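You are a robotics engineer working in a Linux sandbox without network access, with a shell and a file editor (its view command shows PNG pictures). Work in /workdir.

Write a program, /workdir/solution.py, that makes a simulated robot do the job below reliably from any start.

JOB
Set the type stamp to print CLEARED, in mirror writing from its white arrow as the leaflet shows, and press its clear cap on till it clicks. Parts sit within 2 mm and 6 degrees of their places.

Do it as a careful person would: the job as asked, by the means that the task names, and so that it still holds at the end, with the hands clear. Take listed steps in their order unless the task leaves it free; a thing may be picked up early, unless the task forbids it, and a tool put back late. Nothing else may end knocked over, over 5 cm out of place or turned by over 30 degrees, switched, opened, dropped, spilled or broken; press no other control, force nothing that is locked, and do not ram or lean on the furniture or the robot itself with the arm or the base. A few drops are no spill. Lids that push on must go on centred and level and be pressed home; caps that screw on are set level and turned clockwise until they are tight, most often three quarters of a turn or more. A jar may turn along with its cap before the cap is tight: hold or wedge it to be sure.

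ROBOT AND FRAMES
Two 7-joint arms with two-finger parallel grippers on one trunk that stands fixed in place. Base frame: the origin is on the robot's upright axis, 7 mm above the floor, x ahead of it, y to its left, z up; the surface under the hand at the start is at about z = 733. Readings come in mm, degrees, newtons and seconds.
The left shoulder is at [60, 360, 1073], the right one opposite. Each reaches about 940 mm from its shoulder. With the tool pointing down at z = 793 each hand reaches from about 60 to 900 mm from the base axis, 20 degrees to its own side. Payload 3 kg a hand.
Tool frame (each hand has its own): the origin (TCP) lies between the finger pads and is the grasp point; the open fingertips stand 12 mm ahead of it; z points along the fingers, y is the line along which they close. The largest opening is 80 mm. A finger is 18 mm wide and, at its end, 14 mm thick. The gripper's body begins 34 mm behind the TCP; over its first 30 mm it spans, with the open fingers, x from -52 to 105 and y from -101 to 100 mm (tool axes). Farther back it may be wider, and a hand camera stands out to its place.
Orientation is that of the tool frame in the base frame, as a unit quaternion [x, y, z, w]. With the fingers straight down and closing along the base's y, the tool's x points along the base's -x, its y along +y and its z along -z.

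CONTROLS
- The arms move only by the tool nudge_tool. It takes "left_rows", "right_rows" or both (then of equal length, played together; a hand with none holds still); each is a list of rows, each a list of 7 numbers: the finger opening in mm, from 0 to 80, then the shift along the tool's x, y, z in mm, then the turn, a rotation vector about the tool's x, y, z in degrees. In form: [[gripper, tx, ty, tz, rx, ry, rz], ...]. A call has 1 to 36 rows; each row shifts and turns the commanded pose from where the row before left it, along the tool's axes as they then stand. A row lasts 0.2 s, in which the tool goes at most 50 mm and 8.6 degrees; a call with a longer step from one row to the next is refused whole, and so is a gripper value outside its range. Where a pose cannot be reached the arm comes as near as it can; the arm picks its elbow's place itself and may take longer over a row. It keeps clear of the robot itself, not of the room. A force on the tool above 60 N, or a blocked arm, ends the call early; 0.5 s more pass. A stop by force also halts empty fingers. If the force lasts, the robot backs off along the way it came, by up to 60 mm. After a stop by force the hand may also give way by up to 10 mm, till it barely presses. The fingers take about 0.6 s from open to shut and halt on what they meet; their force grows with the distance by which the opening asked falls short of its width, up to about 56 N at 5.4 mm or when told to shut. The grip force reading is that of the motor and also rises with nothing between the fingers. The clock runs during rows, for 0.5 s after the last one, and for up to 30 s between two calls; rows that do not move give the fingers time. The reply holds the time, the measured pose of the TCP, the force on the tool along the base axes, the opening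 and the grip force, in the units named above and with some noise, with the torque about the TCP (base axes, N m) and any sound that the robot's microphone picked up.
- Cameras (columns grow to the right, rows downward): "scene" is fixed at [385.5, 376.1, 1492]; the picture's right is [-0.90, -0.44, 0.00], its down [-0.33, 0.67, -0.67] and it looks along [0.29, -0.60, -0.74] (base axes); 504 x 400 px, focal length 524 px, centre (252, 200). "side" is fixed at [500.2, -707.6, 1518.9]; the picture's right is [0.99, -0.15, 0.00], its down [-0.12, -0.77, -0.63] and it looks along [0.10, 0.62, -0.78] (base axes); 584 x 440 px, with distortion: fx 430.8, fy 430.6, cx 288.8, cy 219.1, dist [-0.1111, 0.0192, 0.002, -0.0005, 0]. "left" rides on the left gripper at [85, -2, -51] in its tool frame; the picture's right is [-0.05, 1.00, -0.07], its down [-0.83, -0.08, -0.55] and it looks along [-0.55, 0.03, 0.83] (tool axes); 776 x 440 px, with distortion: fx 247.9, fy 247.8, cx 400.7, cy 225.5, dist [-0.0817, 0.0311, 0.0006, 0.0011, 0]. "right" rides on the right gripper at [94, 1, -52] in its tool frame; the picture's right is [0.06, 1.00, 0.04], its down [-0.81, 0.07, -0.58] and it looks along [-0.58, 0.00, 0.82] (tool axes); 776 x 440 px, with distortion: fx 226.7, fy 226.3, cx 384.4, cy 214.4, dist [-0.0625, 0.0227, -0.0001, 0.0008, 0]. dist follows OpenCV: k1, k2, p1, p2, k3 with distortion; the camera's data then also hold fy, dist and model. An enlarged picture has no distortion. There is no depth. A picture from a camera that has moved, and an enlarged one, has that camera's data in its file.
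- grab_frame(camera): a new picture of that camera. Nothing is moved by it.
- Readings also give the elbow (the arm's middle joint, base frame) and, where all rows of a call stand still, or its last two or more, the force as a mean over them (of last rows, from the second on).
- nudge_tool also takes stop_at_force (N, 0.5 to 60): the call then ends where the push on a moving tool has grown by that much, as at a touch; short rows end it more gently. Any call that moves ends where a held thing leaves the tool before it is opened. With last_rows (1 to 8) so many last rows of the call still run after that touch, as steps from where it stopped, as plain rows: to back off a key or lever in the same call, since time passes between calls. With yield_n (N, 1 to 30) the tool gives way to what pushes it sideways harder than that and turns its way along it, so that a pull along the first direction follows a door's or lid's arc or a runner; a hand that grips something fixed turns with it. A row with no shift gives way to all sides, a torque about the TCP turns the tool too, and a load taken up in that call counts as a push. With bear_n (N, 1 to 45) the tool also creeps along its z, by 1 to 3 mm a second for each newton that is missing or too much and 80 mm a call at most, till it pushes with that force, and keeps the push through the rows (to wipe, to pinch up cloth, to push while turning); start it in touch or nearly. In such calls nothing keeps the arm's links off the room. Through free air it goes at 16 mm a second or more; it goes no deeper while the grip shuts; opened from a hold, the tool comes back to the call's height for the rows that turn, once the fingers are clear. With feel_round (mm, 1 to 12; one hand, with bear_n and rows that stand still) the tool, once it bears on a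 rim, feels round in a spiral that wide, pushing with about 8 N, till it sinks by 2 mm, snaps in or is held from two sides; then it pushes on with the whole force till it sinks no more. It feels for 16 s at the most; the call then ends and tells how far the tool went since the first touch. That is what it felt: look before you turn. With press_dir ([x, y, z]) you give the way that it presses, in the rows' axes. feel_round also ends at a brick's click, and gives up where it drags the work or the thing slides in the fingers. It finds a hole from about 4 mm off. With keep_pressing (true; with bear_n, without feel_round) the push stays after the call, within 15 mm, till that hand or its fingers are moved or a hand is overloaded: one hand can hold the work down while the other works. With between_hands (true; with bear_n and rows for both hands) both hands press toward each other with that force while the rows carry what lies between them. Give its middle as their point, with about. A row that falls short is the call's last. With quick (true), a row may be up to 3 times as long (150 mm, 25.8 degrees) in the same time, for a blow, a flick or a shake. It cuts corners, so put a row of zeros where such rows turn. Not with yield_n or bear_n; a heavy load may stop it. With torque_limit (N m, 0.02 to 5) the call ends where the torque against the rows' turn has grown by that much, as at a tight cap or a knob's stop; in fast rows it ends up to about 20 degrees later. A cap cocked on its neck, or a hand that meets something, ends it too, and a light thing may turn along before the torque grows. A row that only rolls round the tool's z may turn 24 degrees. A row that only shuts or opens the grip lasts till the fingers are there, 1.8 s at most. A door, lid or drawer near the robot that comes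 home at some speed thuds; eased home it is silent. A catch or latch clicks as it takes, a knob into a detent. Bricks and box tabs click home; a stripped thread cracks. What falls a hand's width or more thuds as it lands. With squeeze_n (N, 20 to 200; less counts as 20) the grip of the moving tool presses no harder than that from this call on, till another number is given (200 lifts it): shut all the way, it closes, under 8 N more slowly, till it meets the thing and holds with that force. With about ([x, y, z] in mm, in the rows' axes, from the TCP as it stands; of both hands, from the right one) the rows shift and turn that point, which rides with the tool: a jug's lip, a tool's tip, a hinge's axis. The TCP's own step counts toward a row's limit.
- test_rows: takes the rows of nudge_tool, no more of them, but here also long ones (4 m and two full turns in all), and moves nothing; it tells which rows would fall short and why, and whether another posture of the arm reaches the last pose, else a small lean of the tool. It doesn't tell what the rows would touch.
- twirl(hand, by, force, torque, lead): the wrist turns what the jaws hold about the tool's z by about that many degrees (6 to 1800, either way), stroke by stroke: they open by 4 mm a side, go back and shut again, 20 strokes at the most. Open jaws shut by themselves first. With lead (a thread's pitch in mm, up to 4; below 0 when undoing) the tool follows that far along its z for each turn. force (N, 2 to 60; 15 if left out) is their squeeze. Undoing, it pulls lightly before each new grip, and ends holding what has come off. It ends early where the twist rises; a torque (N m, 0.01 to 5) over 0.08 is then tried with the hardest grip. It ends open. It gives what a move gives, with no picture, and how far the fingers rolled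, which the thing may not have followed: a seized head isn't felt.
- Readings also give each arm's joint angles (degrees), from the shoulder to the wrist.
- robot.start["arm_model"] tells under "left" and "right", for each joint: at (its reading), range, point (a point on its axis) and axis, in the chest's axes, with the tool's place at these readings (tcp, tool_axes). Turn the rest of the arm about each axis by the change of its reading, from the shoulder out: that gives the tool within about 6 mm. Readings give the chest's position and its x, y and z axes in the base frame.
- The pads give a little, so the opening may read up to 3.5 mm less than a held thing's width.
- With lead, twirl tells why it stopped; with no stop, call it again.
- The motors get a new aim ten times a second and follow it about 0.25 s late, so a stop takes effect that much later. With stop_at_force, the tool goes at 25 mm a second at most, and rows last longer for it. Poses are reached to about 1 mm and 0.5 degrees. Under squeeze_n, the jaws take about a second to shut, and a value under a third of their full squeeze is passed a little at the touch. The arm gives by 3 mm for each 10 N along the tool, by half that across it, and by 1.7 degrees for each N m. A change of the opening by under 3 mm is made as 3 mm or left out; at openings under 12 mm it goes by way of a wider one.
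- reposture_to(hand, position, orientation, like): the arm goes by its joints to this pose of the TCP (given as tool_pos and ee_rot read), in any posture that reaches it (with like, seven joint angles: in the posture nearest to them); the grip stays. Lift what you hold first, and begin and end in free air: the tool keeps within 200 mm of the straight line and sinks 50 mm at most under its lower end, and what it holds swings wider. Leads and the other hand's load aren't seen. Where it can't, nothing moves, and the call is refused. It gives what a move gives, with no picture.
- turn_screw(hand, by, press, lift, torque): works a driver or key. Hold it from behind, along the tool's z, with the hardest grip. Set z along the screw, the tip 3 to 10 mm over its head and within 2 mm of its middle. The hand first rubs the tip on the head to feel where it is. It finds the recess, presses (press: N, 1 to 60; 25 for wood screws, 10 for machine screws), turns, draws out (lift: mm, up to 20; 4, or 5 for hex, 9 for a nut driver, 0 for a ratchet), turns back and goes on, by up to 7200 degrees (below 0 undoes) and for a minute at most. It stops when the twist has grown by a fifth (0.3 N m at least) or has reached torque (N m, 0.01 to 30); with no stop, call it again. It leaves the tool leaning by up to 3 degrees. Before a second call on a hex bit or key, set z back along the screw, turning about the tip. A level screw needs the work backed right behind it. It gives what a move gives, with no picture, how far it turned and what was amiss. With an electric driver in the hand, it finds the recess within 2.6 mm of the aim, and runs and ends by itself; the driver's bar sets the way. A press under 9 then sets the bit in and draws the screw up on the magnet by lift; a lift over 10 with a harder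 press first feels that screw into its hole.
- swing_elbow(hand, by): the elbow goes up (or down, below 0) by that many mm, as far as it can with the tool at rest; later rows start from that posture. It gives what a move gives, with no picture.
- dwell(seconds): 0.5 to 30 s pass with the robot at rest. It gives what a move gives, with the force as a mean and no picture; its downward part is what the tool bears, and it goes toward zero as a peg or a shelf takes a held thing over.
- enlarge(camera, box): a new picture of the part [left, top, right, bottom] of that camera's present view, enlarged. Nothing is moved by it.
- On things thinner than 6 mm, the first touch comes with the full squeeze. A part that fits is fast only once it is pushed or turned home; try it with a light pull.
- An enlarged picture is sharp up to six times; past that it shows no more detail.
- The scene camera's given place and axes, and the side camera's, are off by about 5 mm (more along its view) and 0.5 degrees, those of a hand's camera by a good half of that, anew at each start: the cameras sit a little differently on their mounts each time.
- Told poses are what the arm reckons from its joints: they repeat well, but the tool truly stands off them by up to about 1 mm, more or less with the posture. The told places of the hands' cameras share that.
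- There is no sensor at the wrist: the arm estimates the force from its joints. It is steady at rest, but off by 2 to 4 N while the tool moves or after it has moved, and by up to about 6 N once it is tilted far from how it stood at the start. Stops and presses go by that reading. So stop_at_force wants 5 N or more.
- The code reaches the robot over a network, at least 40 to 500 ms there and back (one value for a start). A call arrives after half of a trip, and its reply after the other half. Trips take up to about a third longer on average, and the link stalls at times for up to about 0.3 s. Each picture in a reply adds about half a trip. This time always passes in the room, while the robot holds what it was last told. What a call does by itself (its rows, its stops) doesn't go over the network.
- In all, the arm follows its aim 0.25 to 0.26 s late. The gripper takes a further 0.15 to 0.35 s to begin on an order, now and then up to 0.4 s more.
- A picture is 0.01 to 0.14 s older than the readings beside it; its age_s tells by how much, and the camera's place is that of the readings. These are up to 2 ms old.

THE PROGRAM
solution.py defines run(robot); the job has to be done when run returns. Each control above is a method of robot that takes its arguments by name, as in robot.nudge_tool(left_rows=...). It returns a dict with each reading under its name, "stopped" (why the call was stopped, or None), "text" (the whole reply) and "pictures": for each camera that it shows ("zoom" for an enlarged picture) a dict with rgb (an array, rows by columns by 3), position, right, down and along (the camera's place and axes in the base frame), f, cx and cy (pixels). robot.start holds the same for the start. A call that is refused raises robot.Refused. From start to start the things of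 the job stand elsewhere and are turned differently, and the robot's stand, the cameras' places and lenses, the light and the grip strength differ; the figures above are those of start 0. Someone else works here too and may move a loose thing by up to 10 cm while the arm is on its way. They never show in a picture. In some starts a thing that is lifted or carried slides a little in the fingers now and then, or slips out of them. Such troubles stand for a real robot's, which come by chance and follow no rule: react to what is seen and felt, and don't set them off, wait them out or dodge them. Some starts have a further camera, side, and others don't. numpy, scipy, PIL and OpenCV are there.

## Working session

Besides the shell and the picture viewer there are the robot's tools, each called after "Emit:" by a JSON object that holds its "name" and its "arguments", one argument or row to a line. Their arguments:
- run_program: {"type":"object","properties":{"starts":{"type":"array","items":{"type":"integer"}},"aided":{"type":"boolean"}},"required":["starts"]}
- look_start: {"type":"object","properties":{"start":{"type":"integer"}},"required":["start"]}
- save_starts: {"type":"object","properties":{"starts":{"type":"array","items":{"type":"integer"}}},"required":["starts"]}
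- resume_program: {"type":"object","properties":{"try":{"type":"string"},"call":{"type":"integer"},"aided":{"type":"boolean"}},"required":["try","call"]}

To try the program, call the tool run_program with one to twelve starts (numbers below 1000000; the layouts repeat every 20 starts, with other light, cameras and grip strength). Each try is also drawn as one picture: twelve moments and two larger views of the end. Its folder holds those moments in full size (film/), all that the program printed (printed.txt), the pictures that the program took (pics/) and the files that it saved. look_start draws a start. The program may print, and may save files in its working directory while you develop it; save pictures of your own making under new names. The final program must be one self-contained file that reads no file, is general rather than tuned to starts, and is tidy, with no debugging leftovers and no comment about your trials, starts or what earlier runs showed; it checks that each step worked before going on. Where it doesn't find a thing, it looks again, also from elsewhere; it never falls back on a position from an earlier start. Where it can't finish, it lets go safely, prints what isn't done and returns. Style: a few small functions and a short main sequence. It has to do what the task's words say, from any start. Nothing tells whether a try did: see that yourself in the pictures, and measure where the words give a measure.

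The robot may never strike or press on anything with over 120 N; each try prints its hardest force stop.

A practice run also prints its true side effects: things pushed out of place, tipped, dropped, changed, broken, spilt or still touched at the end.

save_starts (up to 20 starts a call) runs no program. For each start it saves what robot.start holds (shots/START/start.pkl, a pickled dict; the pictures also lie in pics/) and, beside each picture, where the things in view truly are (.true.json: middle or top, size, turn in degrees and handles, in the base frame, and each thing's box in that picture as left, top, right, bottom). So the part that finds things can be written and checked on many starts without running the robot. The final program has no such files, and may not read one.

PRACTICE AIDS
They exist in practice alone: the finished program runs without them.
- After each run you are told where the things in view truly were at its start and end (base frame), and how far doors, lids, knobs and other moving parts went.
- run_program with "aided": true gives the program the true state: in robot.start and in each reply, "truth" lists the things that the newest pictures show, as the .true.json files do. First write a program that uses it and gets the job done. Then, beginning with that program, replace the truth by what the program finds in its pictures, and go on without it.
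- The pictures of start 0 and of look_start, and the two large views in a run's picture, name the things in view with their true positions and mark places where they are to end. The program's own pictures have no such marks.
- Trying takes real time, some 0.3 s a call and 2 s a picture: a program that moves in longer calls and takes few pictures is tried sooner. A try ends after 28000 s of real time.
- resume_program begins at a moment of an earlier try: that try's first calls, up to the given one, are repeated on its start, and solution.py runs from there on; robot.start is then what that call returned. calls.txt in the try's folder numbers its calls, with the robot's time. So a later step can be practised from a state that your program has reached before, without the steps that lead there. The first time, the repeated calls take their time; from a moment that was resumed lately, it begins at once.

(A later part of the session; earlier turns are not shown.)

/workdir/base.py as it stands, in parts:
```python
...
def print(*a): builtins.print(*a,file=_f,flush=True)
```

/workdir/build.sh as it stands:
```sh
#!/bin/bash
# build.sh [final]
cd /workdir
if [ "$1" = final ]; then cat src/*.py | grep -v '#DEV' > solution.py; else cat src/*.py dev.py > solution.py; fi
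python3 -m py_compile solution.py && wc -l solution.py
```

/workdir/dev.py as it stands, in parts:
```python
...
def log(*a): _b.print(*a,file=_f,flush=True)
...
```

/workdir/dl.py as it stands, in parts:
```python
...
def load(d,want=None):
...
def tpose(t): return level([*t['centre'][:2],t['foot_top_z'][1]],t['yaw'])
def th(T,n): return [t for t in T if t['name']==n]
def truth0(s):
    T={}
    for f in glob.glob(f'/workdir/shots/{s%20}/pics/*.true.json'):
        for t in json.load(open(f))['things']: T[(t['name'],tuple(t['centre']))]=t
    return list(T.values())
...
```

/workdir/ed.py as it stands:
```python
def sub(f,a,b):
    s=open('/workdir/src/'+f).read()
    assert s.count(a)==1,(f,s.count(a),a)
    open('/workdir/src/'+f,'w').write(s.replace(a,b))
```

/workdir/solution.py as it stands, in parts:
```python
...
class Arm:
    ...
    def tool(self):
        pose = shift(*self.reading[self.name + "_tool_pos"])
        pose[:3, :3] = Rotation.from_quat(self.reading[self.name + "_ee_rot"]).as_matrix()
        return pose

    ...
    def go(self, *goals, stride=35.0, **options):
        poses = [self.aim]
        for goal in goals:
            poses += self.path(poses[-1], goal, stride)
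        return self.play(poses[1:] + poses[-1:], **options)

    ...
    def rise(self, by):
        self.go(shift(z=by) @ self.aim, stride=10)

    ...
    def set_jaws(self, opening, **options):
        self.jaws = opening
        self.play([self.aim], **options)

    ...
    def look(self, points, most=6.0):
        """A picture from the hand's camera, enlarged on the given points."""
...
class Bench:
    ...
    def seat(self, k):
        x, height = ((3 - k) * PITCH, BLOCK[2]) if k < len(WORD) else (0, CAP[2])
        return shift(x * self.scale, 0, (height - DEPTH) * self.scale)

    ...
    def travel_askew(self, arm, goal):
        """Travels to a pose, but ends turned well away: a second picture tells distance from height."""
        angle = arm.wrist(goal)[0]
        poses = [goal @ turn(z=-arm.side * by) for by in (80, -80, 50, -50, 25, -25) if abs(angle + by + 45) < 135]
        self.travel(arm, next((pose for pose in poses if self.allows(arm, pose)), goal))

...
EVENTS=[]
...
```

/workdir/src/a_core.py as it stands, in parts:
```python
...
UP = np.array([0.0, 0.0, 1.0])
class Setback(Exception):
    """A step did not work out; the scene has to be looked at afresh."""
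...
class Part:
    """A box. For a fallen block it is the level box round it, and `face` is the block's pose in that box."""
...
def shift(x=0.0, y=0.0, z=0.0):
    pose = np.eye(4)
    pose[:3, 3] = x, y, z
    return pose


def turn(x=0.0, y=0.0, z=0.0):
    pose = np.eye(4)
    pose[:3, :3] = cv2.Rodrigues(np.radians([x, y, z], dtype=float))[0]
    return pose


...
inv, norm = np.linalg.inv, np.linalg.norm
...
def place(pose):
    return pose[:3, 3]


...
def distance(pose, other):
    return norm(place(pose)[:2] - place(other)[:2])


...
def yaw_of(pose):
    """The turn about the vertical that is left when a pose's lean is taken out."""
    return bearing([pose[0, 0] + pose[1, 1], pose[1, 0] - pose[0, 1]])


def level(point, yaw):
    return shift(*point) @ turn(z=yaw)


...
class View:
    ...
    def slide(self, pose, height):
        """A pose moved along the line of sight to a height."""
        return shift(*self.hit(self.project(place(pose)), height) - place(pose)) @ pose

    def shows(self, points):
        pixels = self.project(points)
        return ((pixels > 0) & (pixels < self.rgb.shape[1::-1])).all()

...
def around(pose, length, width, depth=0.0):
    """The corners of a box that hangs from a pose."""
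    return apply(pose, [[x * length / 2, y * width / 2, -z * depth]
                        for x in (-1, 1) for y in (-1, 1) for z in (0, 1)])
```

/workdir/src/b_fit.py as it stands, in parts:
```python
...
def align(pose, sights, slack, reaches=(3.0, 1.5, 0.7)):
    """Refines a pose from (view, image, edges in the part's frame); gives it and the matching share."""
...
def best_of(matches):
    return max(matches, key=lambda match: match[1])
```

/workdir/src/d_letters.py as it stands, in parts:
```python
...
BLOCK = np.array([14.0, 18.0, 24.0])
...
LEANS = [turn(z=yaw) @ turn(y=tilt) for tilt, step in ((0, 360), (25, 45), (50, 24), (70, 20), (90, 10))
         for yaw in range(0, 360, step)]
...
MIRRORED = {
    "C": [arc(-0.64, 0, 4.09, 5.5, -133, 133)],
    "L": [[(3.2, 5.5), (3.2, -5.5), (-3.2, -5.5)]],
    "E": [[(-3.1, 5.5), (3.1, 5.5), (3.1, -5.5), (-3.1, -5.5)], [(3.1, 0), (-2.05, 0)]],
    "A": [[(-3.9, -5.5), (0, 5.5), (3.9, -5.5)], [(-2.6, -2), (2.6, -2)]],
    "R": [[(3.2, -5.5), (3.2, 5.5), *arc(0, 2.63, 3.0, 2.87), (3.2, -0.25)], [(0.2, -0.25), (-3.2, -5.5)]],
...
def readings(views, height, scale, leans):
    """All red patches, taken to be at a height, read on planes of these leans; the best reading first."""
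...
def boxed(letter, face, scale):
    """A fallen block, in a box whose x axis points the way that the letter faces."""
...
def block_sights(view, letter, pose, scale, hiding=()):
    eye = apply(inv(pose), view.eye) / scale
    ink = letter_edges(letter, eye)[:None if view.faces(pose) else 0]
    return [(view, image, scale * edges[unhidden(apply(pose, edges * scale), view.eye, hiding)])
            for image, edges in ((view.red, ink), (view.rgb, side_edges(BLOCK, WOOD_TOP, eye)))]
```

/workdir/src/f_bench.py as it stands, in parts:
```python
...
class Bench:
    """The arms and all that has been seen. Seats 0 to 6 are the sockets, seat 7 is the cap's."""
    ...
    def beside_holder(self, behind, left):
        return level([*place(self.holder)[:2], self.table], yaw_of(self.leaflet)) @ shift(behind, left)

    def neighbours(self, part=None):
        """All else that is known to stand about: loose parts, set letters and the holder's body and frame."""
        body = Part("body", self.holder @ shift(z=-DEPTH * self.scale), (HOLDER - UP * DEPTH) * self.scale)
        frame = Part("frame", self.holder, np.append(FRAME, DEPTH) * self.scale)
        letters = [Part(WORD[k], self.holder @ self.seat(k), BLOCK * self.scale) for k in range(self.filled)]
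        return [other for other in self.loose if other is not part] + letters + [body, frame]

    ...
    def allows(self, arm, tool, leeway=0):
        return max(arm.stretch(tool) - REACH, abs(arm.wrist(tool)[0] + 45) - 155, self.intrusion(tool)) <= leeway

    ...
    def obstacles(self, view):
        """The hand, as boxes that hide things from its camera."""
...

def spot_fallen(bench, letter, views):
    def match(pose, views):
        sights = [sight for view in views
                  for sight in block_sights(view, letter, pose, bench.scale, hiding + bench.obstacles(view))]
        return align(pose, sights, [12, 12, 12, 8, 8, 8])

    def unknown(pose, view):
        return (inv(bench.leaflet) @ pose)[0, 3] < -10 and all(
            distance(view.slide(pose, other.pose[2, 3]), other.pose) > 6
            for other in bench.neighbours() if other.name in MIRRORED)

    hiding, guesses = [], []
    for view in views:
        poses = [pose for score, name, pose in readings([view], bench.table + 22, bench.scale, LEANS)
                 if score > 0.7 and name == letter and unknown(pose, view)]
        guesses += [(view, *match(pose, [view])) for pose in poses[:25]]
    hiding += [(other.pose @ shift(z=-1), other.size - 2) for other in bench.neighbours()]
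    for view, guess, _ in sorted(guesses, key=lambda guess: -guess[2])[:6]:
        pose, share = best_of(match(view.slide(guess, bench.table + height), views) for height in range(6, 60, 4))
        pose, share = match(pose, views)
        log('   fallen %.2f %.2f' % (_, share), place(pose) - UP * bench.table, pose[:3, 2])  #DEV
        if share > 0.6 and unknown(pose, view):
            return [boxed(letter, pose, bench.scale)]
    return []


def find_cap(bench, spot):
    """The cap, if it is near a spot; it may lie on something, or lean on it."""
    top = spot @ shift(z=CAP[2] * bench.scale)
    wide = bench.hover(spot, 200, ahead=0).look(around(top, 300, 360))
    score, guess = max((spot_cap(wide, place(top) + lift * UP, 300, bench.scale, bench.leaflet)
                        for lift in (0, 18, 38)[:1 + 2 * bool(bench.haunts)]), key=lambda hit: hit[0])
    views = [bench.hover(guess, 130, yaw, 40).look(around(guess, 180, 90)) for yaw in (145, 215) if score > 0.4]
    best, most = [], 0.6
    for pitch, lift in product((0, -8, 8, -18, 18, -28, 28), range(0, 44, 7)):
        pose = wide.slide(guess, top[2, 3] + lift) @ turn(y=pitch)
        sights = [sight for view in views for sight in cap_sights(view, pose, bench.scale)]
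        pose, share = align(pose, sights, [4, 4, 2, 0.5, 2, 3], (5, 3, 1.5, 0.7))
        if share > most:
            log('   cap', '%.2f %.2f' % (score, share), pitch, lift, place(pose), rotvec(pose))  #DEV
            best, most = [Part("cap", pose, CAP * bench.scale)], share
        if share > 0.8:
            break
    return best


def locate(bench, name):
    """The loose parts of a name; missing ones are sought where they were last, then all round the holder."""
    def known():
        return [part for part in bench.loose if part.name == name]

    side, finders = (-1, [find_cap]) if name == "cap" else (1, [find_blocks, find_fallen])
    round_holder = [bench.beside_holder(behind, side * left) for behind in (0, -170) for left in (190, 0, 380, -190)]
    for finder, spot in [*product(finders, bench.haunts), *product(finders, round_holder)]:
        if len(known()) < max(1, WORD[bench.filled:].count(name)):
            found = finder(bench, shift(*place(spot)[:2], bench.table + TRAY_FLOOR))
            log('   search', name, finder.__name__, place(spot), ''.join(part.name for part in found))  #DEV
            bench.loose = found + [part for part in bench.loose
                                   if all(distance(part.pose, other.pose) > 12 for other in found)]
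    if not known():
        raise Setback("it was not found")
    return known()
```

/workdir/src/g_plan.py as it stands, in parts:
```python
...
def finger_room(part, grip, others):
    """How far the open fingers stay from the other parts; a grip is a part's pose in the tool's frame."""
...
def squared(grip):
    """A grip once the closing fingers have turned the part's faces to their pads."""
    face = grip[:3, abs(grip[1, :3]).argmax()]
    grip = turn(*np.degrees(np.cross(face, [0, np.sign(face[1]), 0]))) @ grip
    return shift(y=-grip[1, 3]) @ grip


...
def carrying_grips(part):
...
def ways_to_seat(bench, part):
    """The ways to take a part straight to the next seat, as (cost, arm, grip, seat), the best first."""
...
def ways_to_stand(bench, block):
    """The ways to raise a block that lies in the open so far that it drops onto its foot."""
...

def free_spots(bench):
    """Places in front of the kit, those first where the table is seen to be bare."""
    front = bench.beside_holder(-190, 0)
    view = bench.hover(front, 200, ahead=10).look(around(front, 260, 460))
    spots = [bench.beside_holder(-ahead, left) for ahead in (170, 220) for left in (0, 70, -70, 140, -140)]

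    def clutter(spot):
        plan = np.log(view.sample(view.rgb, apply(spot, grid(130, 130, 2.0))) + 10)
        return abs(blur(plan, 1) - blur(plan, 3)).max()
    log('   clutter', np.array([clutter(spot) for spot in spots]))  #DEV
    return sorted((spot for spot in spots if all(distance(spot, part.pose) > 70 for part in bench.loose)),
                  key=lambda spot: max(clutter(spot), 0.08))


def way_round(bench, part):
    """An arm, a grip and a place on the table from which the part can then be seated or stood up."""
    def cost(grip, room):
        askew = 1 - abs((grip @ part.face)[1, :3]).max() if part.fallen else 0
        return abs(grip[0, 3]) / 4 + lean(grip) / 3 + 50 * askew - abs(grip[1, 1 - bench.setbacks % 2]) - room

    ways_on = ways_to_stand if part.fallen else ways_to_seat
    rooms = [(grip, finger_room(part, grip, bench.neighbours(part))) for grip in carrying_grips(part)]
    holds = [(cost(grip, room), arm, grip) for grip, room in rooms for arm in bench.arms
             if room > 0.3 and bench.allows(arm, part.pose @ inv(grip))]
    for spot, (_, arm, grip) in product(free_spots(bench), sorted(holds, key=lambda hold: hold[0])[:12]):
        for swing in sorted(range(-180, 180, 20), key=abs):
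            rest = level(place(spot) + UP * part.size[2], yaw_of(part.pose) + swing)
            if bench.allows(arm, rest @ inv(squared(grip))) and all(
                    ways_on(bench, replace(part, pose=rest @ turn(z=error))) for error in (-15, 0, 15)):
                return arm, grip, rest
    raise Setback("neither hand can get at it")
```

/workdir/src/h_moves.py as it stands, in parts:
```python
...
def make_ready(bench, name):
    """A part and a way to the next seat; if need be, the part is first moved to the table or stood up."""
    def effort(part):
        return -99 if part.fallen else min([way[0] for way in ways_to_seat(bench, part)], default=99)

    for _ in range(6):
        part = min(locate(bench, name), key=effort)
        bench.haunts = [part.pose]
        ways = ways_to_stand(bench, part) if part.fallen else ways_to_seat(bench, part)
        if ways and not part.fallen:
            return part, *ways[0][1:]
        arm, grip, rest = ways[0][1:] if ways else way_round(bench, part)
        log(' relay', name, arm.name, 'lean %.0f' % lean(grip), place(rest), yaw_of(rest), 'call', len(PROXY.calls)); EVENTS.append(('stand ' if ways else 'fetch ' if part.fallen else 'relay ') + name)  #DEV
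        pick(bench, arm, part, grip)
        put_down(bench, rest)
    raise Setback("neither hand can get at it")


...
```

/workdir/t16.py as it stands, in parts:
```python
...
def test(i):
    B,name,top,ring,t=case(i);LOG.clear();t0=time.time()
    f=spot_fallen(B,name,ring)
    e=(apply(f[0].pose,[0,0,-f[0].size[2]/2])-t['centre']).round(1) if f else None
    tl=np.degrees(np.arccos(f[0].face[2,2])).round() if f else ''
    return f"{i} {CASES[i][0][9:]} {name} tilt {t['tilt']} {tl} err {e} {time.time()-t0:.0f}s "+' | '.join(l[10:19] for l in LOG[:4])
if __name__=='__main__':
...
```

View /workdir/pics/m.png

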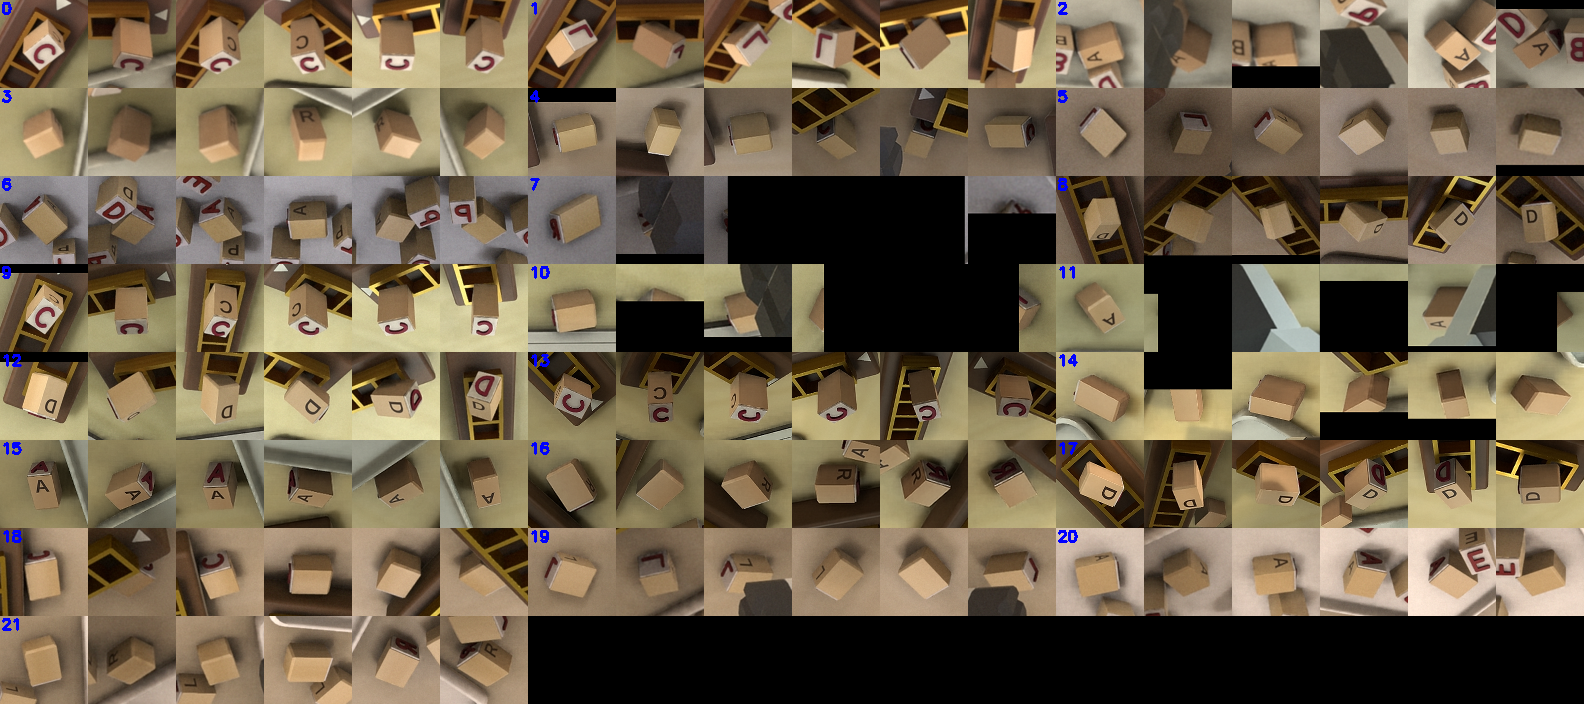

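```bash
cd /workdir && python3 - <<'E'
s=open('src/f_bench.py').read()
a=s.index('def spot_fallen');b=s.index('def find_cap')
s=s[:a]+'''def spot_fallen(bench, letter, views):
    """Reads the letter in any one picture; three of the pictures must then show its block."""
    def match(pose, views, slack=(12, 12, 12, 8, 8, 8)):
        sights = [sight for view in views if view.shows(around(pose, *BLOCK))
                  for sight in block_sights(view, letter, pose, bench.scale, hiding + bench.obstacles(view))]
        pose, share = align(pose, sights, slack)
        return pose, share * min(1, sum(len(edges) for _, _, edges in sights) / 24 / len(views))

    def new(pose, view):
        return (inv(bench.leaflet) @ pose)[0, 3] < 0 and all(
            distance(view.slide(pose, other.pose[2, 3]), other.pose) > 6
            for other in bench.neighbours() if other.name in MIRRORED and other.name != letter)

    hiding, guesses = [(other.pose @ shift(z=-1), other.size - 2) for other in bench.neighbours()], []
    for view, height in product(views, (10, 30, 50)):
        poses = [pose for score, name, pose in readings([view], bench.table + height, bench.scale, LEANS)
                 if score > 0.7 and name == letter and new(pose, view)]
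        guesses += [(*match(pose, [view]), view) for pose in poses[:12]]
    for guess, share, view in sorted(guesses, key=lambda guess: -guess[1])[:8]:
        if share > 0.65:
            pose, _ = best_of(match(view.slide(guess, guess[2, 3] + lift), views, (3, 3, 3, 2, 2, 2))
                              for lift in range(-14, 15, 2))
            pose, _ = match(pose, views)
            shares = sorted(match(pose, [view], [1] * 6)[1] for view in views)
            log('   fallen %.2f %.2f' % (share, shares[-3]), np.array(shares), place(pose) - UP * bench.table, pose[:3, 2])  #DEV
            if shares[-3] > 0.55 and shares[-1] > 0.75:
                return [boxed(letter, pose, bench.scale)]
    return []


'''+s[b:]
s=s.replace("if other.name in MIRRORED and other.name != letter)","if other.name in MIRRORED)")
open('src/f_bench.py','w').write(s)
E
sed -i "s/l\[10:19\] for l in LOG\[:4\]/l[10:46] for l in LOG[-1:])+' n%d'%len(LOG/" t16.py; timeout 570 python3 t16.py
```

```text
0 13 C tilt 0 1.0 err [ 0.2 -0.5  0.7] 10s 0.77 0.75 [0.58 0.71 0.75 0.75 0.78] n1
1 13 L tilt 55 54.0 err [  4.5 -40.3 -26.1] 11s 0.83 0.56 [0.12 0.43 0.56 0.61 0.79] n3
2 13 A tilt 90 88.0 err [ 1.1 -1.1  0.2] 11s 0.69 0.68 [0.   0.   0.68 0.88 0.97] n5
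3 13 R tilt 180  err None 7s 0.68 0.39 [0.12 0.33 0.39 0.46 0.58] n1
4 2 C tilt 90 90.0 err [0.6 0.1 0. ] 9s 0.95 0.94 [0.89 0.94 0.94 0.98 1.  ] n1
5 2 L tilt 90 90.0 err [-1.3 -0.2  0.5] 14s 0.97 0.96 [0.81 0.89 0.96 0.98 0.98] n1
6 2 A tilt 90 90.0 err [-0.9  0.   0. ] 12s 0.97 0.90 [0.82 0.83 0.9  1.   1.  ] n1
7 2 R tilt 90  err None 14s 0.65 0.33 [0.27 0.31 0.33 0.57 0.62] n4
8 2 D tilt 121  err None 10s 0.69 0.48 [0.   0.   0.48 0.49 0.52] n1
9 34 C tilt 0 1.0 err [ 0.  -0.   1.3] 9s 0.91 0.82 [0.78 0.78 0.82 0.85 0.86] n1
10 34 L tilt 90  err None 14s 0.70 0.56 [0.   0.12 0.56 0.56 0.56] n8
11 34 A tilt 90  err None 1s  n0
12 34 D tilt 64 64.0 err [ 0.  -0.3  0.5] 12s 0.94 0.91 [0.74 0.89 0.91 0.94 1.  ] n2
13 7 C tilt 0 1.0 err [ 0.1 -0.1  0.1] 9s 1.00 0.94 [0.91 0.91 0.94 0.99 1.  ] n1
14 7 L tilt 90  err None 14s 0.67 0.00 [0.   0.   0.   0.52 0.6 ] n8
15 7 A tilt 90 90.0 err [ 0.3  0.5 -0.2] 13s 0.98 0.88 [0.66 0.82 0.88 0.93 0.95] n1
16 7 R tilt 90 90.0 err [ 1.3  0.6 -0.5] 8s 0.86 0.87 [0.78 0.86 0.87 0.93 0.98] n1
17 7 D tilt 90 90.0 err [ 0.4  0.3 -0.5] 8s 1.00 0.98 [0.67 0.94 0.98 0.99 1.  ] n1
18 8 C tilt 90 90.0 err [ 0.3 -1.4  0.3] 6s 0.81 0.96 [0.74 0.75 0.96 0.96 0.98] n1
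19 8 L tilt 90 89.0 err [ 0.4 -1.5  0.4] 9s 0.75 0.71 [0.63 0.66 0.71 0.98 1.  ] n1
20 8 A tilt 90 90.0 err [ 0.3 -0.9  0.6] 10s 0.87 0.93 [0.68 0.78 0.93 0.93 0.98] n1
21 8 R tilt 90 89.0 err [ 0.  -1.1  0.3] 8s 0.91 0.89 [0.67 0.86 0.89 0.93 0.96] n1
```

```bash
cd /workdir && python3 - <<'E'
from ed import sub
sub('f_bench.py','''            pose, _ = best_of(match(view.slide(guess, guess[2, 3] + lift), views, (3, 3, 3, 2, 2, 2))
                              for lift in range(-14, 15, 2))''','''            pose, _ = best_of(match(view.slide(guess, bench.table + height), views, (3, 3, 3, 2, 2, 2))
                              for height in range(4, 66, 2))''')
sub('f_bench.py','if shares[-3] > 0.55 and shares[-1] > 0.75:','if shares[-3] > 0.63:')
sub('f_bench.py','''    side, finders = (-1, [find_cap]) if name == "cap" else (1, [find_blocks, find_fallen])
    round_holder = [bench.beside_holder(behind, side * left) for behind in (0, -170) for left in (190, 0, 380, -190)]
    for finder, spot in [*product(finders, bench.haunts), *product(finders, round_holder)]:
''','''    side, finders = (-1, [find_cap]) if name == "cap" else (1, [find_blocks, find_fallen])
    rolled = [shift(*place(spot)) @ turn(z=yaw) @ shift(120) for spot in bench.haunts[:1] for yaw in range(30, 360, 60)]
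    round_holder = [bench.beside_holder(behind, side * left) for behind in (0, -170) for left in (190, 0, 380, -190)]
    for finder, spot in [*product(finders, bench.haunts), *product(finders[1:], rolled), *product(finders, round_holder)]:
''')
s=open('src/g_plan.py').read()
a=s.index('    ways_on = ')
s=s[:a]+'''    def handy(rest):
        return all(ways_on(bench, replace(part, pose=rest @ turn(z=error))) for error in (-15, 0, 15))

    rooms = [(grip, finger_room(part, grip, bench.neighbours(part))) for grip in carrying_grips(part)]
    holds = [(arm, grip) for grip, room in sorted(rooms, key=lambda entry: cost(*entry)) for arm in bench.arms
             if room > 0.3 and bench.allows(arm, part.pose @ inv(grip))]
    for choice, spot in product((holds[:12], holds[12:]), free_spots(bench)):
        rests = [level(place(spot) + UP * part.size[2], yaw_of(part.pose) + swing)
                 for swing in sorted(range(-180, 180, 20), key=abs)]
        for (arm, grip), rest in product(choice, filter(handy, rests)):
            if bench.allows(arm, rest @ inv(squared(grip))):
                return arm, grip, rest
    raise Setback("neither hand can get at it")
'''
s=s.replace('''def free_spots(bench):''','''def ways_on(bench, part):
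    return ways_to_stand(bench, part) if part.fallen else ways_to_seat(bench, part)


def free_spots(bench):''')
open('src/g_plan.py','w').write(s)
sub('h_moves.py','ways = ways_to_stand(bench, part) if part.fallen else ways_to_seat(bench, part)','ways = ways_on(bench, part)')
E
cat t8.py
```

```text
exec(open('/workdir/dl.py').read())
import types,time
def free_spots(b): return [b.beside_holder(-a,l) for a in (170,220) for l in (0,70,-70,140,-140)]
for s in range(20):
    T=truth0(s);b=Bench(types.SimpleNamespace(start=pickle.load(open(f'shots/{s}/start.pkl','rb'))))
    h=th(T,'stamp holder')[0];b.holder=tpose(h);b.scale=h['size'][0]/152;t=th(T,'type stamp leaflet')
    b.leaflet=level([*t[0]['centre'][:2],b.table],t[0]['yaw']+90)@shift(-96) if t else level([*h['centre'][:2],b.table],10)@shift(150)
    b.loose=[Part(t['name'][7].upper(),tpose(t),BLOCK*b.scale) for t in T if t['name'].startswith('letter')]+[Part('cap',tpose(th(T,'stamp cap')[0]),CAP*b.scale)]
    out=[];t0=time.time()
    for n in [*WORD,'cap']:
        p=min([p for p in b.loose if p.name==n],key=lambda p:min([w[0] for w in ways_to_seat(b,p,b.loose)]+[99]));o=n+':'
        if not ways_to_seat(b,p,b.loose):
            try: a,g,p.pose=way_round(b,p);o+=a.name[0]+('%.0f'%lean(g) if lean(g)>1 else '')+'>';b.arm=a
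            except Setback: out.append(o+'FAIL');b.filled+=1;continue
        _,a,g,_=ways_to_seat(b,p,b.loose)[0];b.arm=a;out.append(o+a.name[0]+('B' if g[0,0]>0 else '')+('%.0f'%lean(g) if lean(g)>1 else ''));b.loose.remove(p);b.filled+=1
    print(s,' '.join(out),'%.1fs'%(time.time()-t0))
```

```bash
cd /workdir; sed -i 's/ways_to_seat(b,p,b.loose)/ways_to_seat(b,p)/g' t8.py && cat > t17.py <<'E'
exec(open('/workdir/t8.py').read().split('for s in range(20)')[0])
rng=np.random.default_rng(0);N=F=0
for s in range(20):
    T=truth0(s);b=Bench(types.SimpleNamespace(start=pickle.load(open(f'shots/{s}/start.pkl','rb'))))
    h=th(T,'stamp holder')[0];b.holder=tpose(h);b.scale=h['size'][0]/152;t=th(T,'type stamp leaflet')
    b.leaflet=level([*t[0]['centre'][:2],b.table],t[0]['yaw']+90)@shift(-96) if t else level([*h['centre'][:2],b.table],10)@shift(150)
    L=[Part(t['name'][7].upper(),tpose(t),BLOCK*b.scale) for t in T if t['name'].startswith('letter')];out=[];t0=time.time()
    while len(out)<4:
        p=b.beside_holder(rng.uniform(-100,100),rng.uniform(-80,280))
        part=boxed('C',p@turn(z=rng.uniform(0,360))@shift(12,0,7*b.scale)@turn(y=90),b.scale);b.loose=L[1:]+[part]
        if min(norm(np.maximum(abs(place(inv(o.pose)@p)[:2])-o.size[:2]/2,0)) for o in b.neighbours(part))<13: continue
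        N+=1
        try: a,g,r=way_round(b,part);out.append('ok')
        except Setback: F+=1;out.append('FAIL(leaf %.0f, room %.1f)'%((inv(b.leaflet)@p)[0,3],max(finger_room(part,g,b.neighbours(part)) for g in carrying_grips(part))))
    if set(out)!={'ok'}: print(s,out,'%.1fs'%(time.time()-t0))
print(N,F)
E
(timeout 500 python3 t8.py > /tmp/t8.txt &  timeout 500 python3 t17.py; wait); cat /tmp/t8.txt | grep -E ">|FAIL" | cut -c1-80
```

```text
7 ['ok', 'FAIL(leaf -131, room 0.2)', 'ok', 'ok'] 0.5s
80 1
3 C:l>l L:l E:l A:l R:lB E:l>r D:l10 cap:r 0.9s
4 C:l L:l E:l A:l>l R:lB E:l>l D:l cap:r>lB 1.2s
5 C:r>r L:l E:l A:r R:r E:r10 D:r cap:rB 0.6s
8 C:l L:l E:l A:l R:l E:l D:l>l cap:r 0.6s
9 C:l L:lB E:l A:r R:r>r E:l>r D:r10 cap:r10 0.7s
11 C:l>l L:l E:l A:l>l R:l E:l D:l cap:r 1.1s
12 C:l L:l E:l A:l R:l>l E:l D:l cap:r 0.5s
13 C:l>l L:l8>l E:l A:l R:l E:l D:l>r cap:r 1.4s
14 C:l L:l E:l A:r>r R:r E:r D:rB cap:r 0.6s
15 C:l L:l E:l A:l R:l>l E:l D:l cap:r 0.4s
16 C:l8>l L:l E:l A:lB R:l E:l>l D:l cap:r 1.0s
17 C:l>l L:l>l E:l A:r R:l E:l15>l D:lB cap:r 1.4s
19 C:l L:r E:l A:l R:l15>r E:l D:l cap:r 0.4s
```

```bash
cd /workdir && cat > drop.py <<'E'

# practice harness: lets the load fall on purpose to exercise the recovery
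_lower_into=lower_into;_dropped=set();_rng=None
def lower_into(bench,seat):
    global _rng
    _rng=_rng or np.random.default_rng(int(abs(bench.holder[0,3])*1000)%100000)
    arm=bench.arm
    if bench.filled in DROPS and bench.filled not in _dropped:
        _dropped.add(bench.filled)
        goal=bench.holder@shift(z=45)@seat@inv(bench.grip);t=_rng.choice([0,0.3,0.6,1,1])
        goal[:2,3]=t*place(goal)[:2]+(1-t)*place(arm.tool)[:2]
        if t==0: arm.rise(25);goal=shift(z=30)@arm.aim
        else: bench.travel_askew(arm,goal)
        arm.jaws=arm.opening+5;arm.go(goal);arm.set_jaws(0)
        n='stamp cap' if bench.load.name=='cap' else f'letter {bench.load.name.lower()} block'
        arm.look(around(arm.tool@shift(z=70),300,300))
        log('DROP',n,t,[(x['centre'],x['yaw'],x['tilt']) for x in PROXY.truth or [] if x['name']==n],'table %.0f'%bench.table)
        raise Setback('test drop')
    return _lower_into(bench,seat)
_bring=bring
def bring(bench,name):
    if bench.filled>max(DROPS) or sum('not found' in e for e in EVENTS): raise KeyError('end of test')
    return _bring(bench,name)
E
./build.sh; (echo "DROPS={1,2,4,7}"; cat drop.py) >> solution.py
```

```text
1326 solution.py
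```

Emit:
{"name": "run_program", "arguments": {
  "starts": [0,1,6,10,15,18],
  "aided": true
}}

```text
start 0: the program ran to its end; ended at 590 s after 385 calls; force stops 0; side effects: none; picture: runs/020_start0/film.png
truly, at the start (base frame, mm): stamp holder middle [625.0, -169.0, 747.0], turned -52.0 degrees; letter c block middle [577.0, 9.0, 749.0], turned 25.0 degrees; letter l block middle [628.0, 7.0, 749.0], turned -6.0 degrees; letter e block middle [631.0, 64.0, 749.0], turned -95.0 degrees; letter a block middle [658.0, 0.0, 749.0], turned -22.0 degrees; letter r block middle [597.0, 35.0, 749.0], turned 57.0 degrees; letter e block middle [702.0, 97.0, 749.0], turned 8.0 degrees; letter d block middle [599.0, 87.0, 749.0], turned 178.0 degrees; stamp cap middle [571.0, -408.0, 751.0], turned -72.0 degrees; cap tray middle [595.0, -407.0, 738.0], turned -68.0 degrees; type stamp leaflet middle [828.0, -319.0, 866.0], turned -96.0 degrees; letter p block middle [648.0, 89.0, 749.0], turned -102.0 degrees; type tray middle [636.0, 43.0, 739.0], turned -105.0 degrees; letter b block middle [683.0, 30.0, 749.0], turned -108.0 degrees
truly, at the end (base frame, mm): stamp holder middle [626.0, -168.0, 747.0], turned -51.0 degrees; letter c block middle [656.0, -206.0, 764.0], turned -51.0 degrees; letter l block middle [646.0, -194.0, 764.0], turned -52.0 degrees; letter e block middle [636.0, -181.0, 764.0], turned -51.0 degrees; letter a block middle [625.0, -168.0, 764.0], turned -51.0 degrees; letter r block middle [616.0, -156.0, 764.0], turned -51.0 degrees; letter e block middle [605.0, -143.0, 764.0], turned -51.0 degrees; letter d block middle [595.0, -130.0, 764.0], turned -51.0 degrees; stamp cap middle [626.0, -168.0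, 766.0], turned 129.0 degrees; cap tray middle [595.0, -407.0, 738.0], turned -68.0 degrees
fC; set_letter 1: test drop @85; fL; set_letter 2: test drop @140; set_letter 4: test drop @217; fD; put_cap_on 7: test drop @335

start 1: the program ran to its end; ended at 844 s after 530 calls; force stops 0; side effects: none; picture: runs/020_start1/film.png
truly, at the start (base frame, mm): stamp holder middle [612.0, -21.0, 755.0], turned 53.0 degrees; letter c block middle [657.0, 158.0, 756.0], turned 143.0 degrees; letter l block middle [615.0, 184.0, 756.0], turned -43.0 degrees; letter e block middle [557.0, 198.0, 756.0], turned 99.0 degrees; letter a block middle [604.0, 149.0, 756.0], turned 143.0 degrees; letter r block middle [564.0, 127.0, 756.0], turned 38.0 degrees; letter e block middle [640.0, 246.0, 756.0], turned 99.0 degrees; letter d block middle [525.0, 223.0, 756.0], turned -39.0 degrees; stamp cap middle [616.0, -181.0, 758.0], turned 87.0 degrees; cap tray middle [609.0, -191.0, 746.0], turned -83.0 degrees; letter p block middle [599.0, 242.0, 756.0], turned -82.0 degrees; type stamp leaflet middle [868.0, -70.0, 873.0], turned -99.0 degrees; type tray middle [603.0, 192.0, 746.0], turned -85.0 degrees; letter b block middle [654.0, 196.0, 756.0], turned -88.0 degrees
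truly, at the end (base frame, mm): stamp holder middle [614.0, -20.0, 755.0], turned 53.0 degrees; letter c block middle [644.0, 20.0, 772.0], turned 53.0 degrees; letter l block middle [634.0, 7.0, 772.0], turned 53.0 degrees; letter e block middle [624.0, -7.0, 772.0], turned 53.0 degrees; letter a block middle [614.0, -20.0, 772.0], turned 53.0 degrees; letter r block middle [604.0, -33.0, 772.0], turned 53.0 degrees; letter e block middle [595.0, -46.0, 772.0], turned 53.0 degrees; letter d block middle [584.0, -60.0, 772.0], turned 53.0 degrees; stamp cap middle [614.0, -20.0, 774.0], turned -127.0 degrees; letter p block middle [599.0, 242.0, 756.0], turned -82.0 degrees; type tray middle [603.0, 192.0, 746.0], turned -85.0 degrees; cap tray middle [609.0, -191.0, 746.0], turned -83.0 degrees; letter b block middle [654.0, 196.0, 756.0], turned -88.0 degrees
set_letter 1: test drop @76; fetch L; stand L; set_letter 2: test drop @207; set_letter 4: test drop @278; fetch R; stand R; fR; fD; put_cap_on 7: test drop @476

start 6: the program ran to its end; ended at 869 s after 553 calls; force stops 0; side effects: none; picture: runs/020_start6/film.png
truly, at the start (base frame, mm): stamp holder middle [628.0, -147.0, 749.0], turned -15.0 degrees; letter c block middle [568.0, 61.0, 751.0], turned -11.0 degrees; letter l block middle [642.0, 160.0, 751.0], turned -48.0 degrees; letter e block middle [630.0, 67.0, 751.0], turned 83.0 degrees; letter a block middle [535.0, 162.0, 751.0], turned 24.0 degrees; letter r block middle [532.0, 120.0, 751.0], turned 49.0 degrees; letter e block middle [527.0, 61.0, 751.0], turned 83.0 degrees; letter d block middle [606.0, 100.0, 751.0], turned -179.0 degrees; stamp cap middle [608.0, -332.0, 753.0], turned 91.0 degrees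; letter p block middle [608.0, 167.0, 751.0], turned -96.0 degrees; letter b block middle [650.0, 109.0, 751.0], turned -102.0 degrees; type tray middle [599.0, 117.0, 740.0], turned -99.0 degrees; type stamp leaflet middle [828.0, -184.0, 866.0], turned -99.0 degrees; cap tray middle [593.0, -339.0, 739.0], turned -93.0 degrees
truly, at the end (base frame, mm): stamp holder middle [630.0, -147.0, 749.0], turned -15.0 degrees; letter c block middle [681.0, -162.0, 767.0], turned -15.0 degrees; letter l block middle [664.0, -157.0, 767.0], turned -15.0 degrees; letter e block middle [595.0, -138.0, 767.0], turned -15.0 degrees; letter a block middle [630.0, -147.0, 767.0], turned -15.0 degrees; letter r block middle [612.0, -143.0, 767.0], turned -15.0 degrees; letter e block middle [647.0, -152.0, 767.0], turned -15.0 degrees; letter d block middle [578.0, -134.0, 767.0], turned -16.0 degrees; stamp cap middle [461.0, -123.0, 749.0], turned 1.0 degrees; cap tray middle [593.0, -339.0, 739.0], turned -93.0 degrees; letter p block middle [608.0, 167.0, 751.0], turned -96.0 degrees
Not done: the cap. Gave up at the cap: it does not go into its seat.
set_letter 1: test drop @84; set_letter 2: the hand was stopped on its way @157; fE; set_letter 4: test drop @260; fE; put_cap_on 7: test drop @358; put_cap_on 7: it does not go into its seat @400; put_cap_on 7: it does not go into its seat @448; put_cap_on 7: it does not go into its seat @494; put_cap_on 7: it does not go into its seat @542

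start 10: the program ran to its end; ended at 179 s after 129 calls; force stops 0; side effects: none; picture: runs/020_start10/film.png
truly, at the start (base frame, mm): stamp holder middle [676.0, -13.0, 754.0], turned -48.0 degrees; letter c block middle [696.0, 102.0, 756.0], turned 66.0 degrees; letter l block middle [624.0, 239.0, 756.0], turned 19.0 degrees; letter e block middle [722.0, 203.0, 756.0], turned 17.0 degrees; letter a block middle [657.0, 125.0, 756.0], turned 74.0 degrees; letter r block middle [608.0, 115.0, 756.0], turned -162.0 degrees; letter e block middle [629.0, 184.0, 756.0], turned 141.0 degrees; letter d block middle [677.0, 160.0, 756.0], turned 124.0 degrees; stamp cap middle [760.0, -162.0, 757.0], turned -38.0 degrees; cap tray middle [768.0, -172.0, 746.0], turned -62.0 degrees; letter p block middle [674.0, 221.0, 756.0], turned -91.0 degrees; type tray middle [670.0, 170.0, 746.0], turned -94.0 degrees; type stamp leaflet middle [934.0, -33.0, 873.0], turned -74.0 degrees; letter b block middle [721.0, 167.0, 756.0], turned -97.0 degrees
truly, at the end (base frame, mm): stamp holder middle [675.0, -12.0, 754.0], turned -48.0 degrees; letter c block middle [707.0, -48.0, 770.0], turned -48.0 degrees; letter l block middle [649.0, 154.0, 756.0], turned 8.0 degrees; letter e block middle [722.0, 203.0, 756.0], turned 17.0 degrees; letter a block middle [657.0, 125.0, 756.0], turned 74.0 degrees; letter r block middle [608.0, 115.0, 756.0], turned -162.0 degrees; letter e block middle [629.0, 184.0, 756.0], turned 141.0 degrees; letter d block middle [677.0, 160.0, 756.0], turned 124.0 degrees; stamp cap middle [760.0, -162.0, 757.0], turned -38.0 degrees; letter p block middle [674.0, 221.0, 756.0], turned -91.0 degrees
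Not done: letter L, letter E, letter A, letter R, letter E, letter D, the cap. Gave up at letter L: neither hand can get at it.
set_letter 1: test drop @80; set_letter 1: neither hand can get at it @88; set_letter 1: neither hand can get at it @101; set_letter 1: neither hand can get at it @114; set_letter 1: neither hand can get at it @127

start 15: the program ran to its end; ended at 1191 s after 631 calls; force stops 0; side effects: none; picture: runs/020_start15/film.png
truly, at the start (base frame, mm): stamp holder middle [604.0, -51.0, 747.0], turned -103.0 degrees; letter c block middle [634.0, 139.0, 749.0], turned 48.0 degrees; letter l block middle [586.0, 126.0, 749.0], turned -94.0 degrees; letter e block middle [550.0, 164.0, 749.0], turned 80.0 degrees; letter a block middle [670.0, 197.0, 749.0], turned -105.0 degrees; letter r block middle [677.0, 120.0, 749.0], turned 8.0 degrees; letter e block middle [574.0, 85.0, 749.0], turned -116.0 degrees; letter d block middle [641.0, 94.0, 749.0], turned -36.0 degrees; stamp cap middle [615.0, -280.0, 751.0], turned -56.0 degrees; letter p block middle [610.0, 187.0, 749.0], turned -71.0 degrees; type tray middle [623.0, 142.0, 738.0], turned -74.0 degrees; letter b block middle [668.0, 154.0, 749.0], turned -77.0 degrees; cap tray middle [615.0, -280.0, 738.0], turned -76.0 degrees; type stamp leaflet middle [851.0, -102.0, 865.0], turned -88.0 degrees
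truly, at the end (base frame, mm): stamp holder middle [604.0, -51.0, 747.0], turned -104.0 degrees; letter c block middle [591.0, -104.0, 766.0], turned -104.0 degrees; letter l block middle [595.0, -86.0, 766.0], turned -103.0 degrees; letter e block middle [550.0, 164.0, 749.0], turned 80.0 degrees; letter a block middle [603.0, -52.0, 766.0], turned -105.0 degrees; letter r block middle [728.0, -8.0, 741.0], turned -125.0 degrees; letter e block middle [600.0, -69.0, 766.0], turned -104.0 degrees; letter d block middle [641.0, 94.0, 749.0], turned -36.0 degrees; stamp cap middle [615.0, -280.0, 751.0], turned -56.0 degrees; cap tray middle [615.0, -280.0, 738.0], turned -76.0 degrees; letter p block middle [610.0, 187.0, 749.0], turned -71.0 degrees
Not done: letter R, letter E, letter D, the cap. Gave up at letter R: neither hand can get at it.
set_letter 1: test drop @81; fetch L; stand L; set_letter 2: test drop @278; fetch E; stand E; set_letter 4: test drop @421; set_letter 4: neither hand can get at it @524; set_letter 4: neither hand can get at it @559; set_letter 4: neither hand can get at it @594; set_letter 4: neither hand can get at it @629

start 18: the program ran to its end; ended at 715 s after 349 calls; force stops 0; side effects: none; picture: runs/020_start18/film.png
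truly, at the start (base frame, mm): stamp holder middle [646.0, 60.0, 755.0], turned -128.0 degrees; letter c block middle [662.0, 290.0, 756.0], turned -18.0 degrees; letter l block middle [604.0, 184.0, 756.0], turned 179.0 degrees; letter e block middle [541.0, 277.0, 756.0], turned 37.0 degrees; letter a block middle [659.0, 178.0, 756.0], turned -104.0 degrees; letter r block middle [563.0, 233.0, 756.0], turned -107.0 degrees; letter e block middle [569.0, 159.0, 756.0], turned 107.0 degrees; letter d block middle [631.0, 210.0, 756.0], turned 85.0 degrees; stamp cap middle [688.0, -183.0, 759.0], turned -79.0 degrees; letter p block middle [604.0, 272.0, 756.0], turned -74.0 degrees; letter b block middle [660.0, 237.0, 756.0], turned -80.0 degrees; type tray middle [615.0, 227.0, 745.0], turned -77.0 degrees; cap tray middle [705.0, -165.0, 745.0], turned -83.0 degrees; type stamp leaflet middle [870.0, 162.0, 872.0], turned -74.0 degrees
truly, at the end (base frame, mm): stamp holder middle [646.0, 60.0, 755.0], turned -128.0 degrees; letter c block middle [612.0, 16.0, 774.0], turned -128.0 degrees; letter l block middle [625.0, 33.0, 780.0], turned -39.0 degrees; letter e block middle [541.0, 277.0, 756.0], turned 37.0 degrees; letter a block middle [659.0, 178.0, 756.0], turned -104.0 degrees; letter r block middle [563.0, 233.0, 756.0], turned -107.0 degrees; letter e block middle [569.0, 159.0, 756.0], turned 107.0 degrees; letter d block middle [631.0, 210.0, 756.0], turned 85.0 degrees; stamp cap middle [688.0, -183.0, 759.0], turned -79.0 degrees; cap tray middle [705.0, -165.0, 745.0], turned -83.0 degrees; letter p block middle [604.0, 272.0, 756.0], turned -74.0 degrees; type tray middle [615.0, 227.0, 745.0], turned -77.0 degrees; letter b block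 middle [660.0, 237.0, 756.0], turned -80.0 degrees; type stamp leaflet middle [870.0, 162.0, 872.0], turned -74.0 degrees
set_letter 1: test drop @72; set_letter 1: neither hand can get at it @107; set_letter 1: it was not found @348; CRASH KeyError: 'end of test'
```

```bash
cd /workdir; grep -h DROP runs/020*/out.txt | grep cap; f(){ sed -E 's/ +/ /g; s/\[ /[/g; s/ \]/]/g' | cut -c1-150; }; sed -n '/DROP stamp/,$p' runs/020_start6/out.txt | f | head -16; grep -B1 -A1 "stopped on" runs/020_start6/out.txt | f; echo 15; sed -n '/DROP letter r/,$p' runs/020_start15/out.txt | grep -B3 -m1 neither | f;  echo 18; sed -n '/DROP letter l/,$p' runs/020_start18/out.txt | grep -v find_blocks | head -12 | f
```

```text
DROP stamp cap 0.0 [([570.0, -411.0, 751.0], -69.0, 0)] table 733
DROP stamp cap 0.3 [([615.0, -122.0, 765.0], -15.0, 0)] table 742
DROP stamp cap 0.3 [([566.0, -276.0, 760.0], 112.0, 88)] table 733
DROP stamp cap 0.3 [([566.0, -276.0, 760.0], 112.0, 88)] table 733
SETBACK put_cap_on test drop call 358
 cap 0.83 0.98 0 0 [567.67 -277.46 771.41] [5.88 -1.89 111.48]
 search cap find_cap [614.7 -277.9 826.5] cap
 direct cap right -1 lean 0 call 365
 measure 0.93 [-0.18 -1.15 0.52] [0.64 -0.93 0.76] true [3.2 2.5 8.7] -0 t88
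 measure 0.75 [0.8 1.29 1.45] [0.77 -0.24 0.23] true [2.4 1.3 7.3] -1 t88
 grip 1 0.85 [-0.58 0.04 -0.34] [0.06 0.97 0.6] true [1.3 0.6 7.1] 0 t88
 holder 0.85 [-0.23 0.21 -0.24] 0.22
 grip 0 0.85 [0.33 0.09 -0.75] [-0.03 -1.39 -0.92] true [-0.7 -0.5 0.2] 0 t93
 holder 0.82 [0.11 -0.14 -0.06] -0.07
 grip 0 0.78 [0.28 -0.34 4.06] [0.01 0.27 0.27] true [-0.8 -0.9 3.8] 0 t94
 holder 0.89 [-0.08 0.15 0.1] 0.00
 grip 0 0.81 [0.28 0.2 0.65] [0.01 0.16 0.05] true [-0.2 -1.2 3.8] 0 t94
 holder 0.88 [-0. -0.28 0.04] -0.02
 grip 0 0.71 [-0.65 -0.17 -0.22] [-0.01 0.16 0.14] true [-0.5 -0.5 3.3] -0 t94
 STOP 157 run>run>achieve>set_letter>bring>bring>lower_into>travel_askew>travel>go>play stopped in row 16 (right hand): the held thing left the tool; 
SETBACK set_letter the hand was stopped on its way call 157
 search E find_blocks [633. -132.4 825.6] DEBE
15
 fallen 0.77 0.72 [0.6 0.71 0.72 0.88 0.93] [738.15 -15.24 9.9] [0.82 -0.58 0.02]
 search R find_fallen [711.72 -93.5 825.4] R
 clutter [0.02 0.03 0.03 0.03 0.03 0.03 0.05 0.02 0.04 0.03]
SETBACK set_letter neither hand can get at it call 524
18
DROP letter l block 1.0 [([625.0, 33.0, 780.0], -39.0, 99)] table 739
SETBACK set_letter test drop call 72
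 fallen 0.77 0.38 [0. 0.17 0.38 0.5 0.63] [655.08 100.52 41.26] [-0.8 -0.47 0.38]
 fallen 0.74 0.39 [0. 0. 0.39 0.5 0.63] [599.13 52.92 63.44] [-0.19 0.89 0.42]
 fallen 0.73 0.46 [0.33 0.33 0.46 0.51 0.65] [630.66 43.85 29.06] [0.97 0.22 -0.1]
 fallen 0.68 0.29 [0. 0. 0.29 0.5 0.59] [599.48 52.19 63.56] [-0.06 0.9 0.43]
 search L find_fallen [623.4 31.6 833.4] 
 fallen 0.72 0.00 [0. 0. 0. 0.56 0.74] [661.54 82.81 39.86] [-0.05 -1. 0.08]
 fallen 0.71 0.00 [0. 0. 0. 0.55 0.59] [656.01 81.04 44.08] [-0.11 -0.99 0.1]
 fallen 0.71 0.03 [0. 0. 0.03 0.57 0.61] [702.51 116.7 47.96] [0.85 0.53 -0.02]
 fallen 0.70 0.67 [0.48 0.61 0.67 0.67 0.7] [656.43 231.03 16.06] [-0.51 0.85 0.11]
 search L find_fallen [604.58 183.23 769.02] L
```

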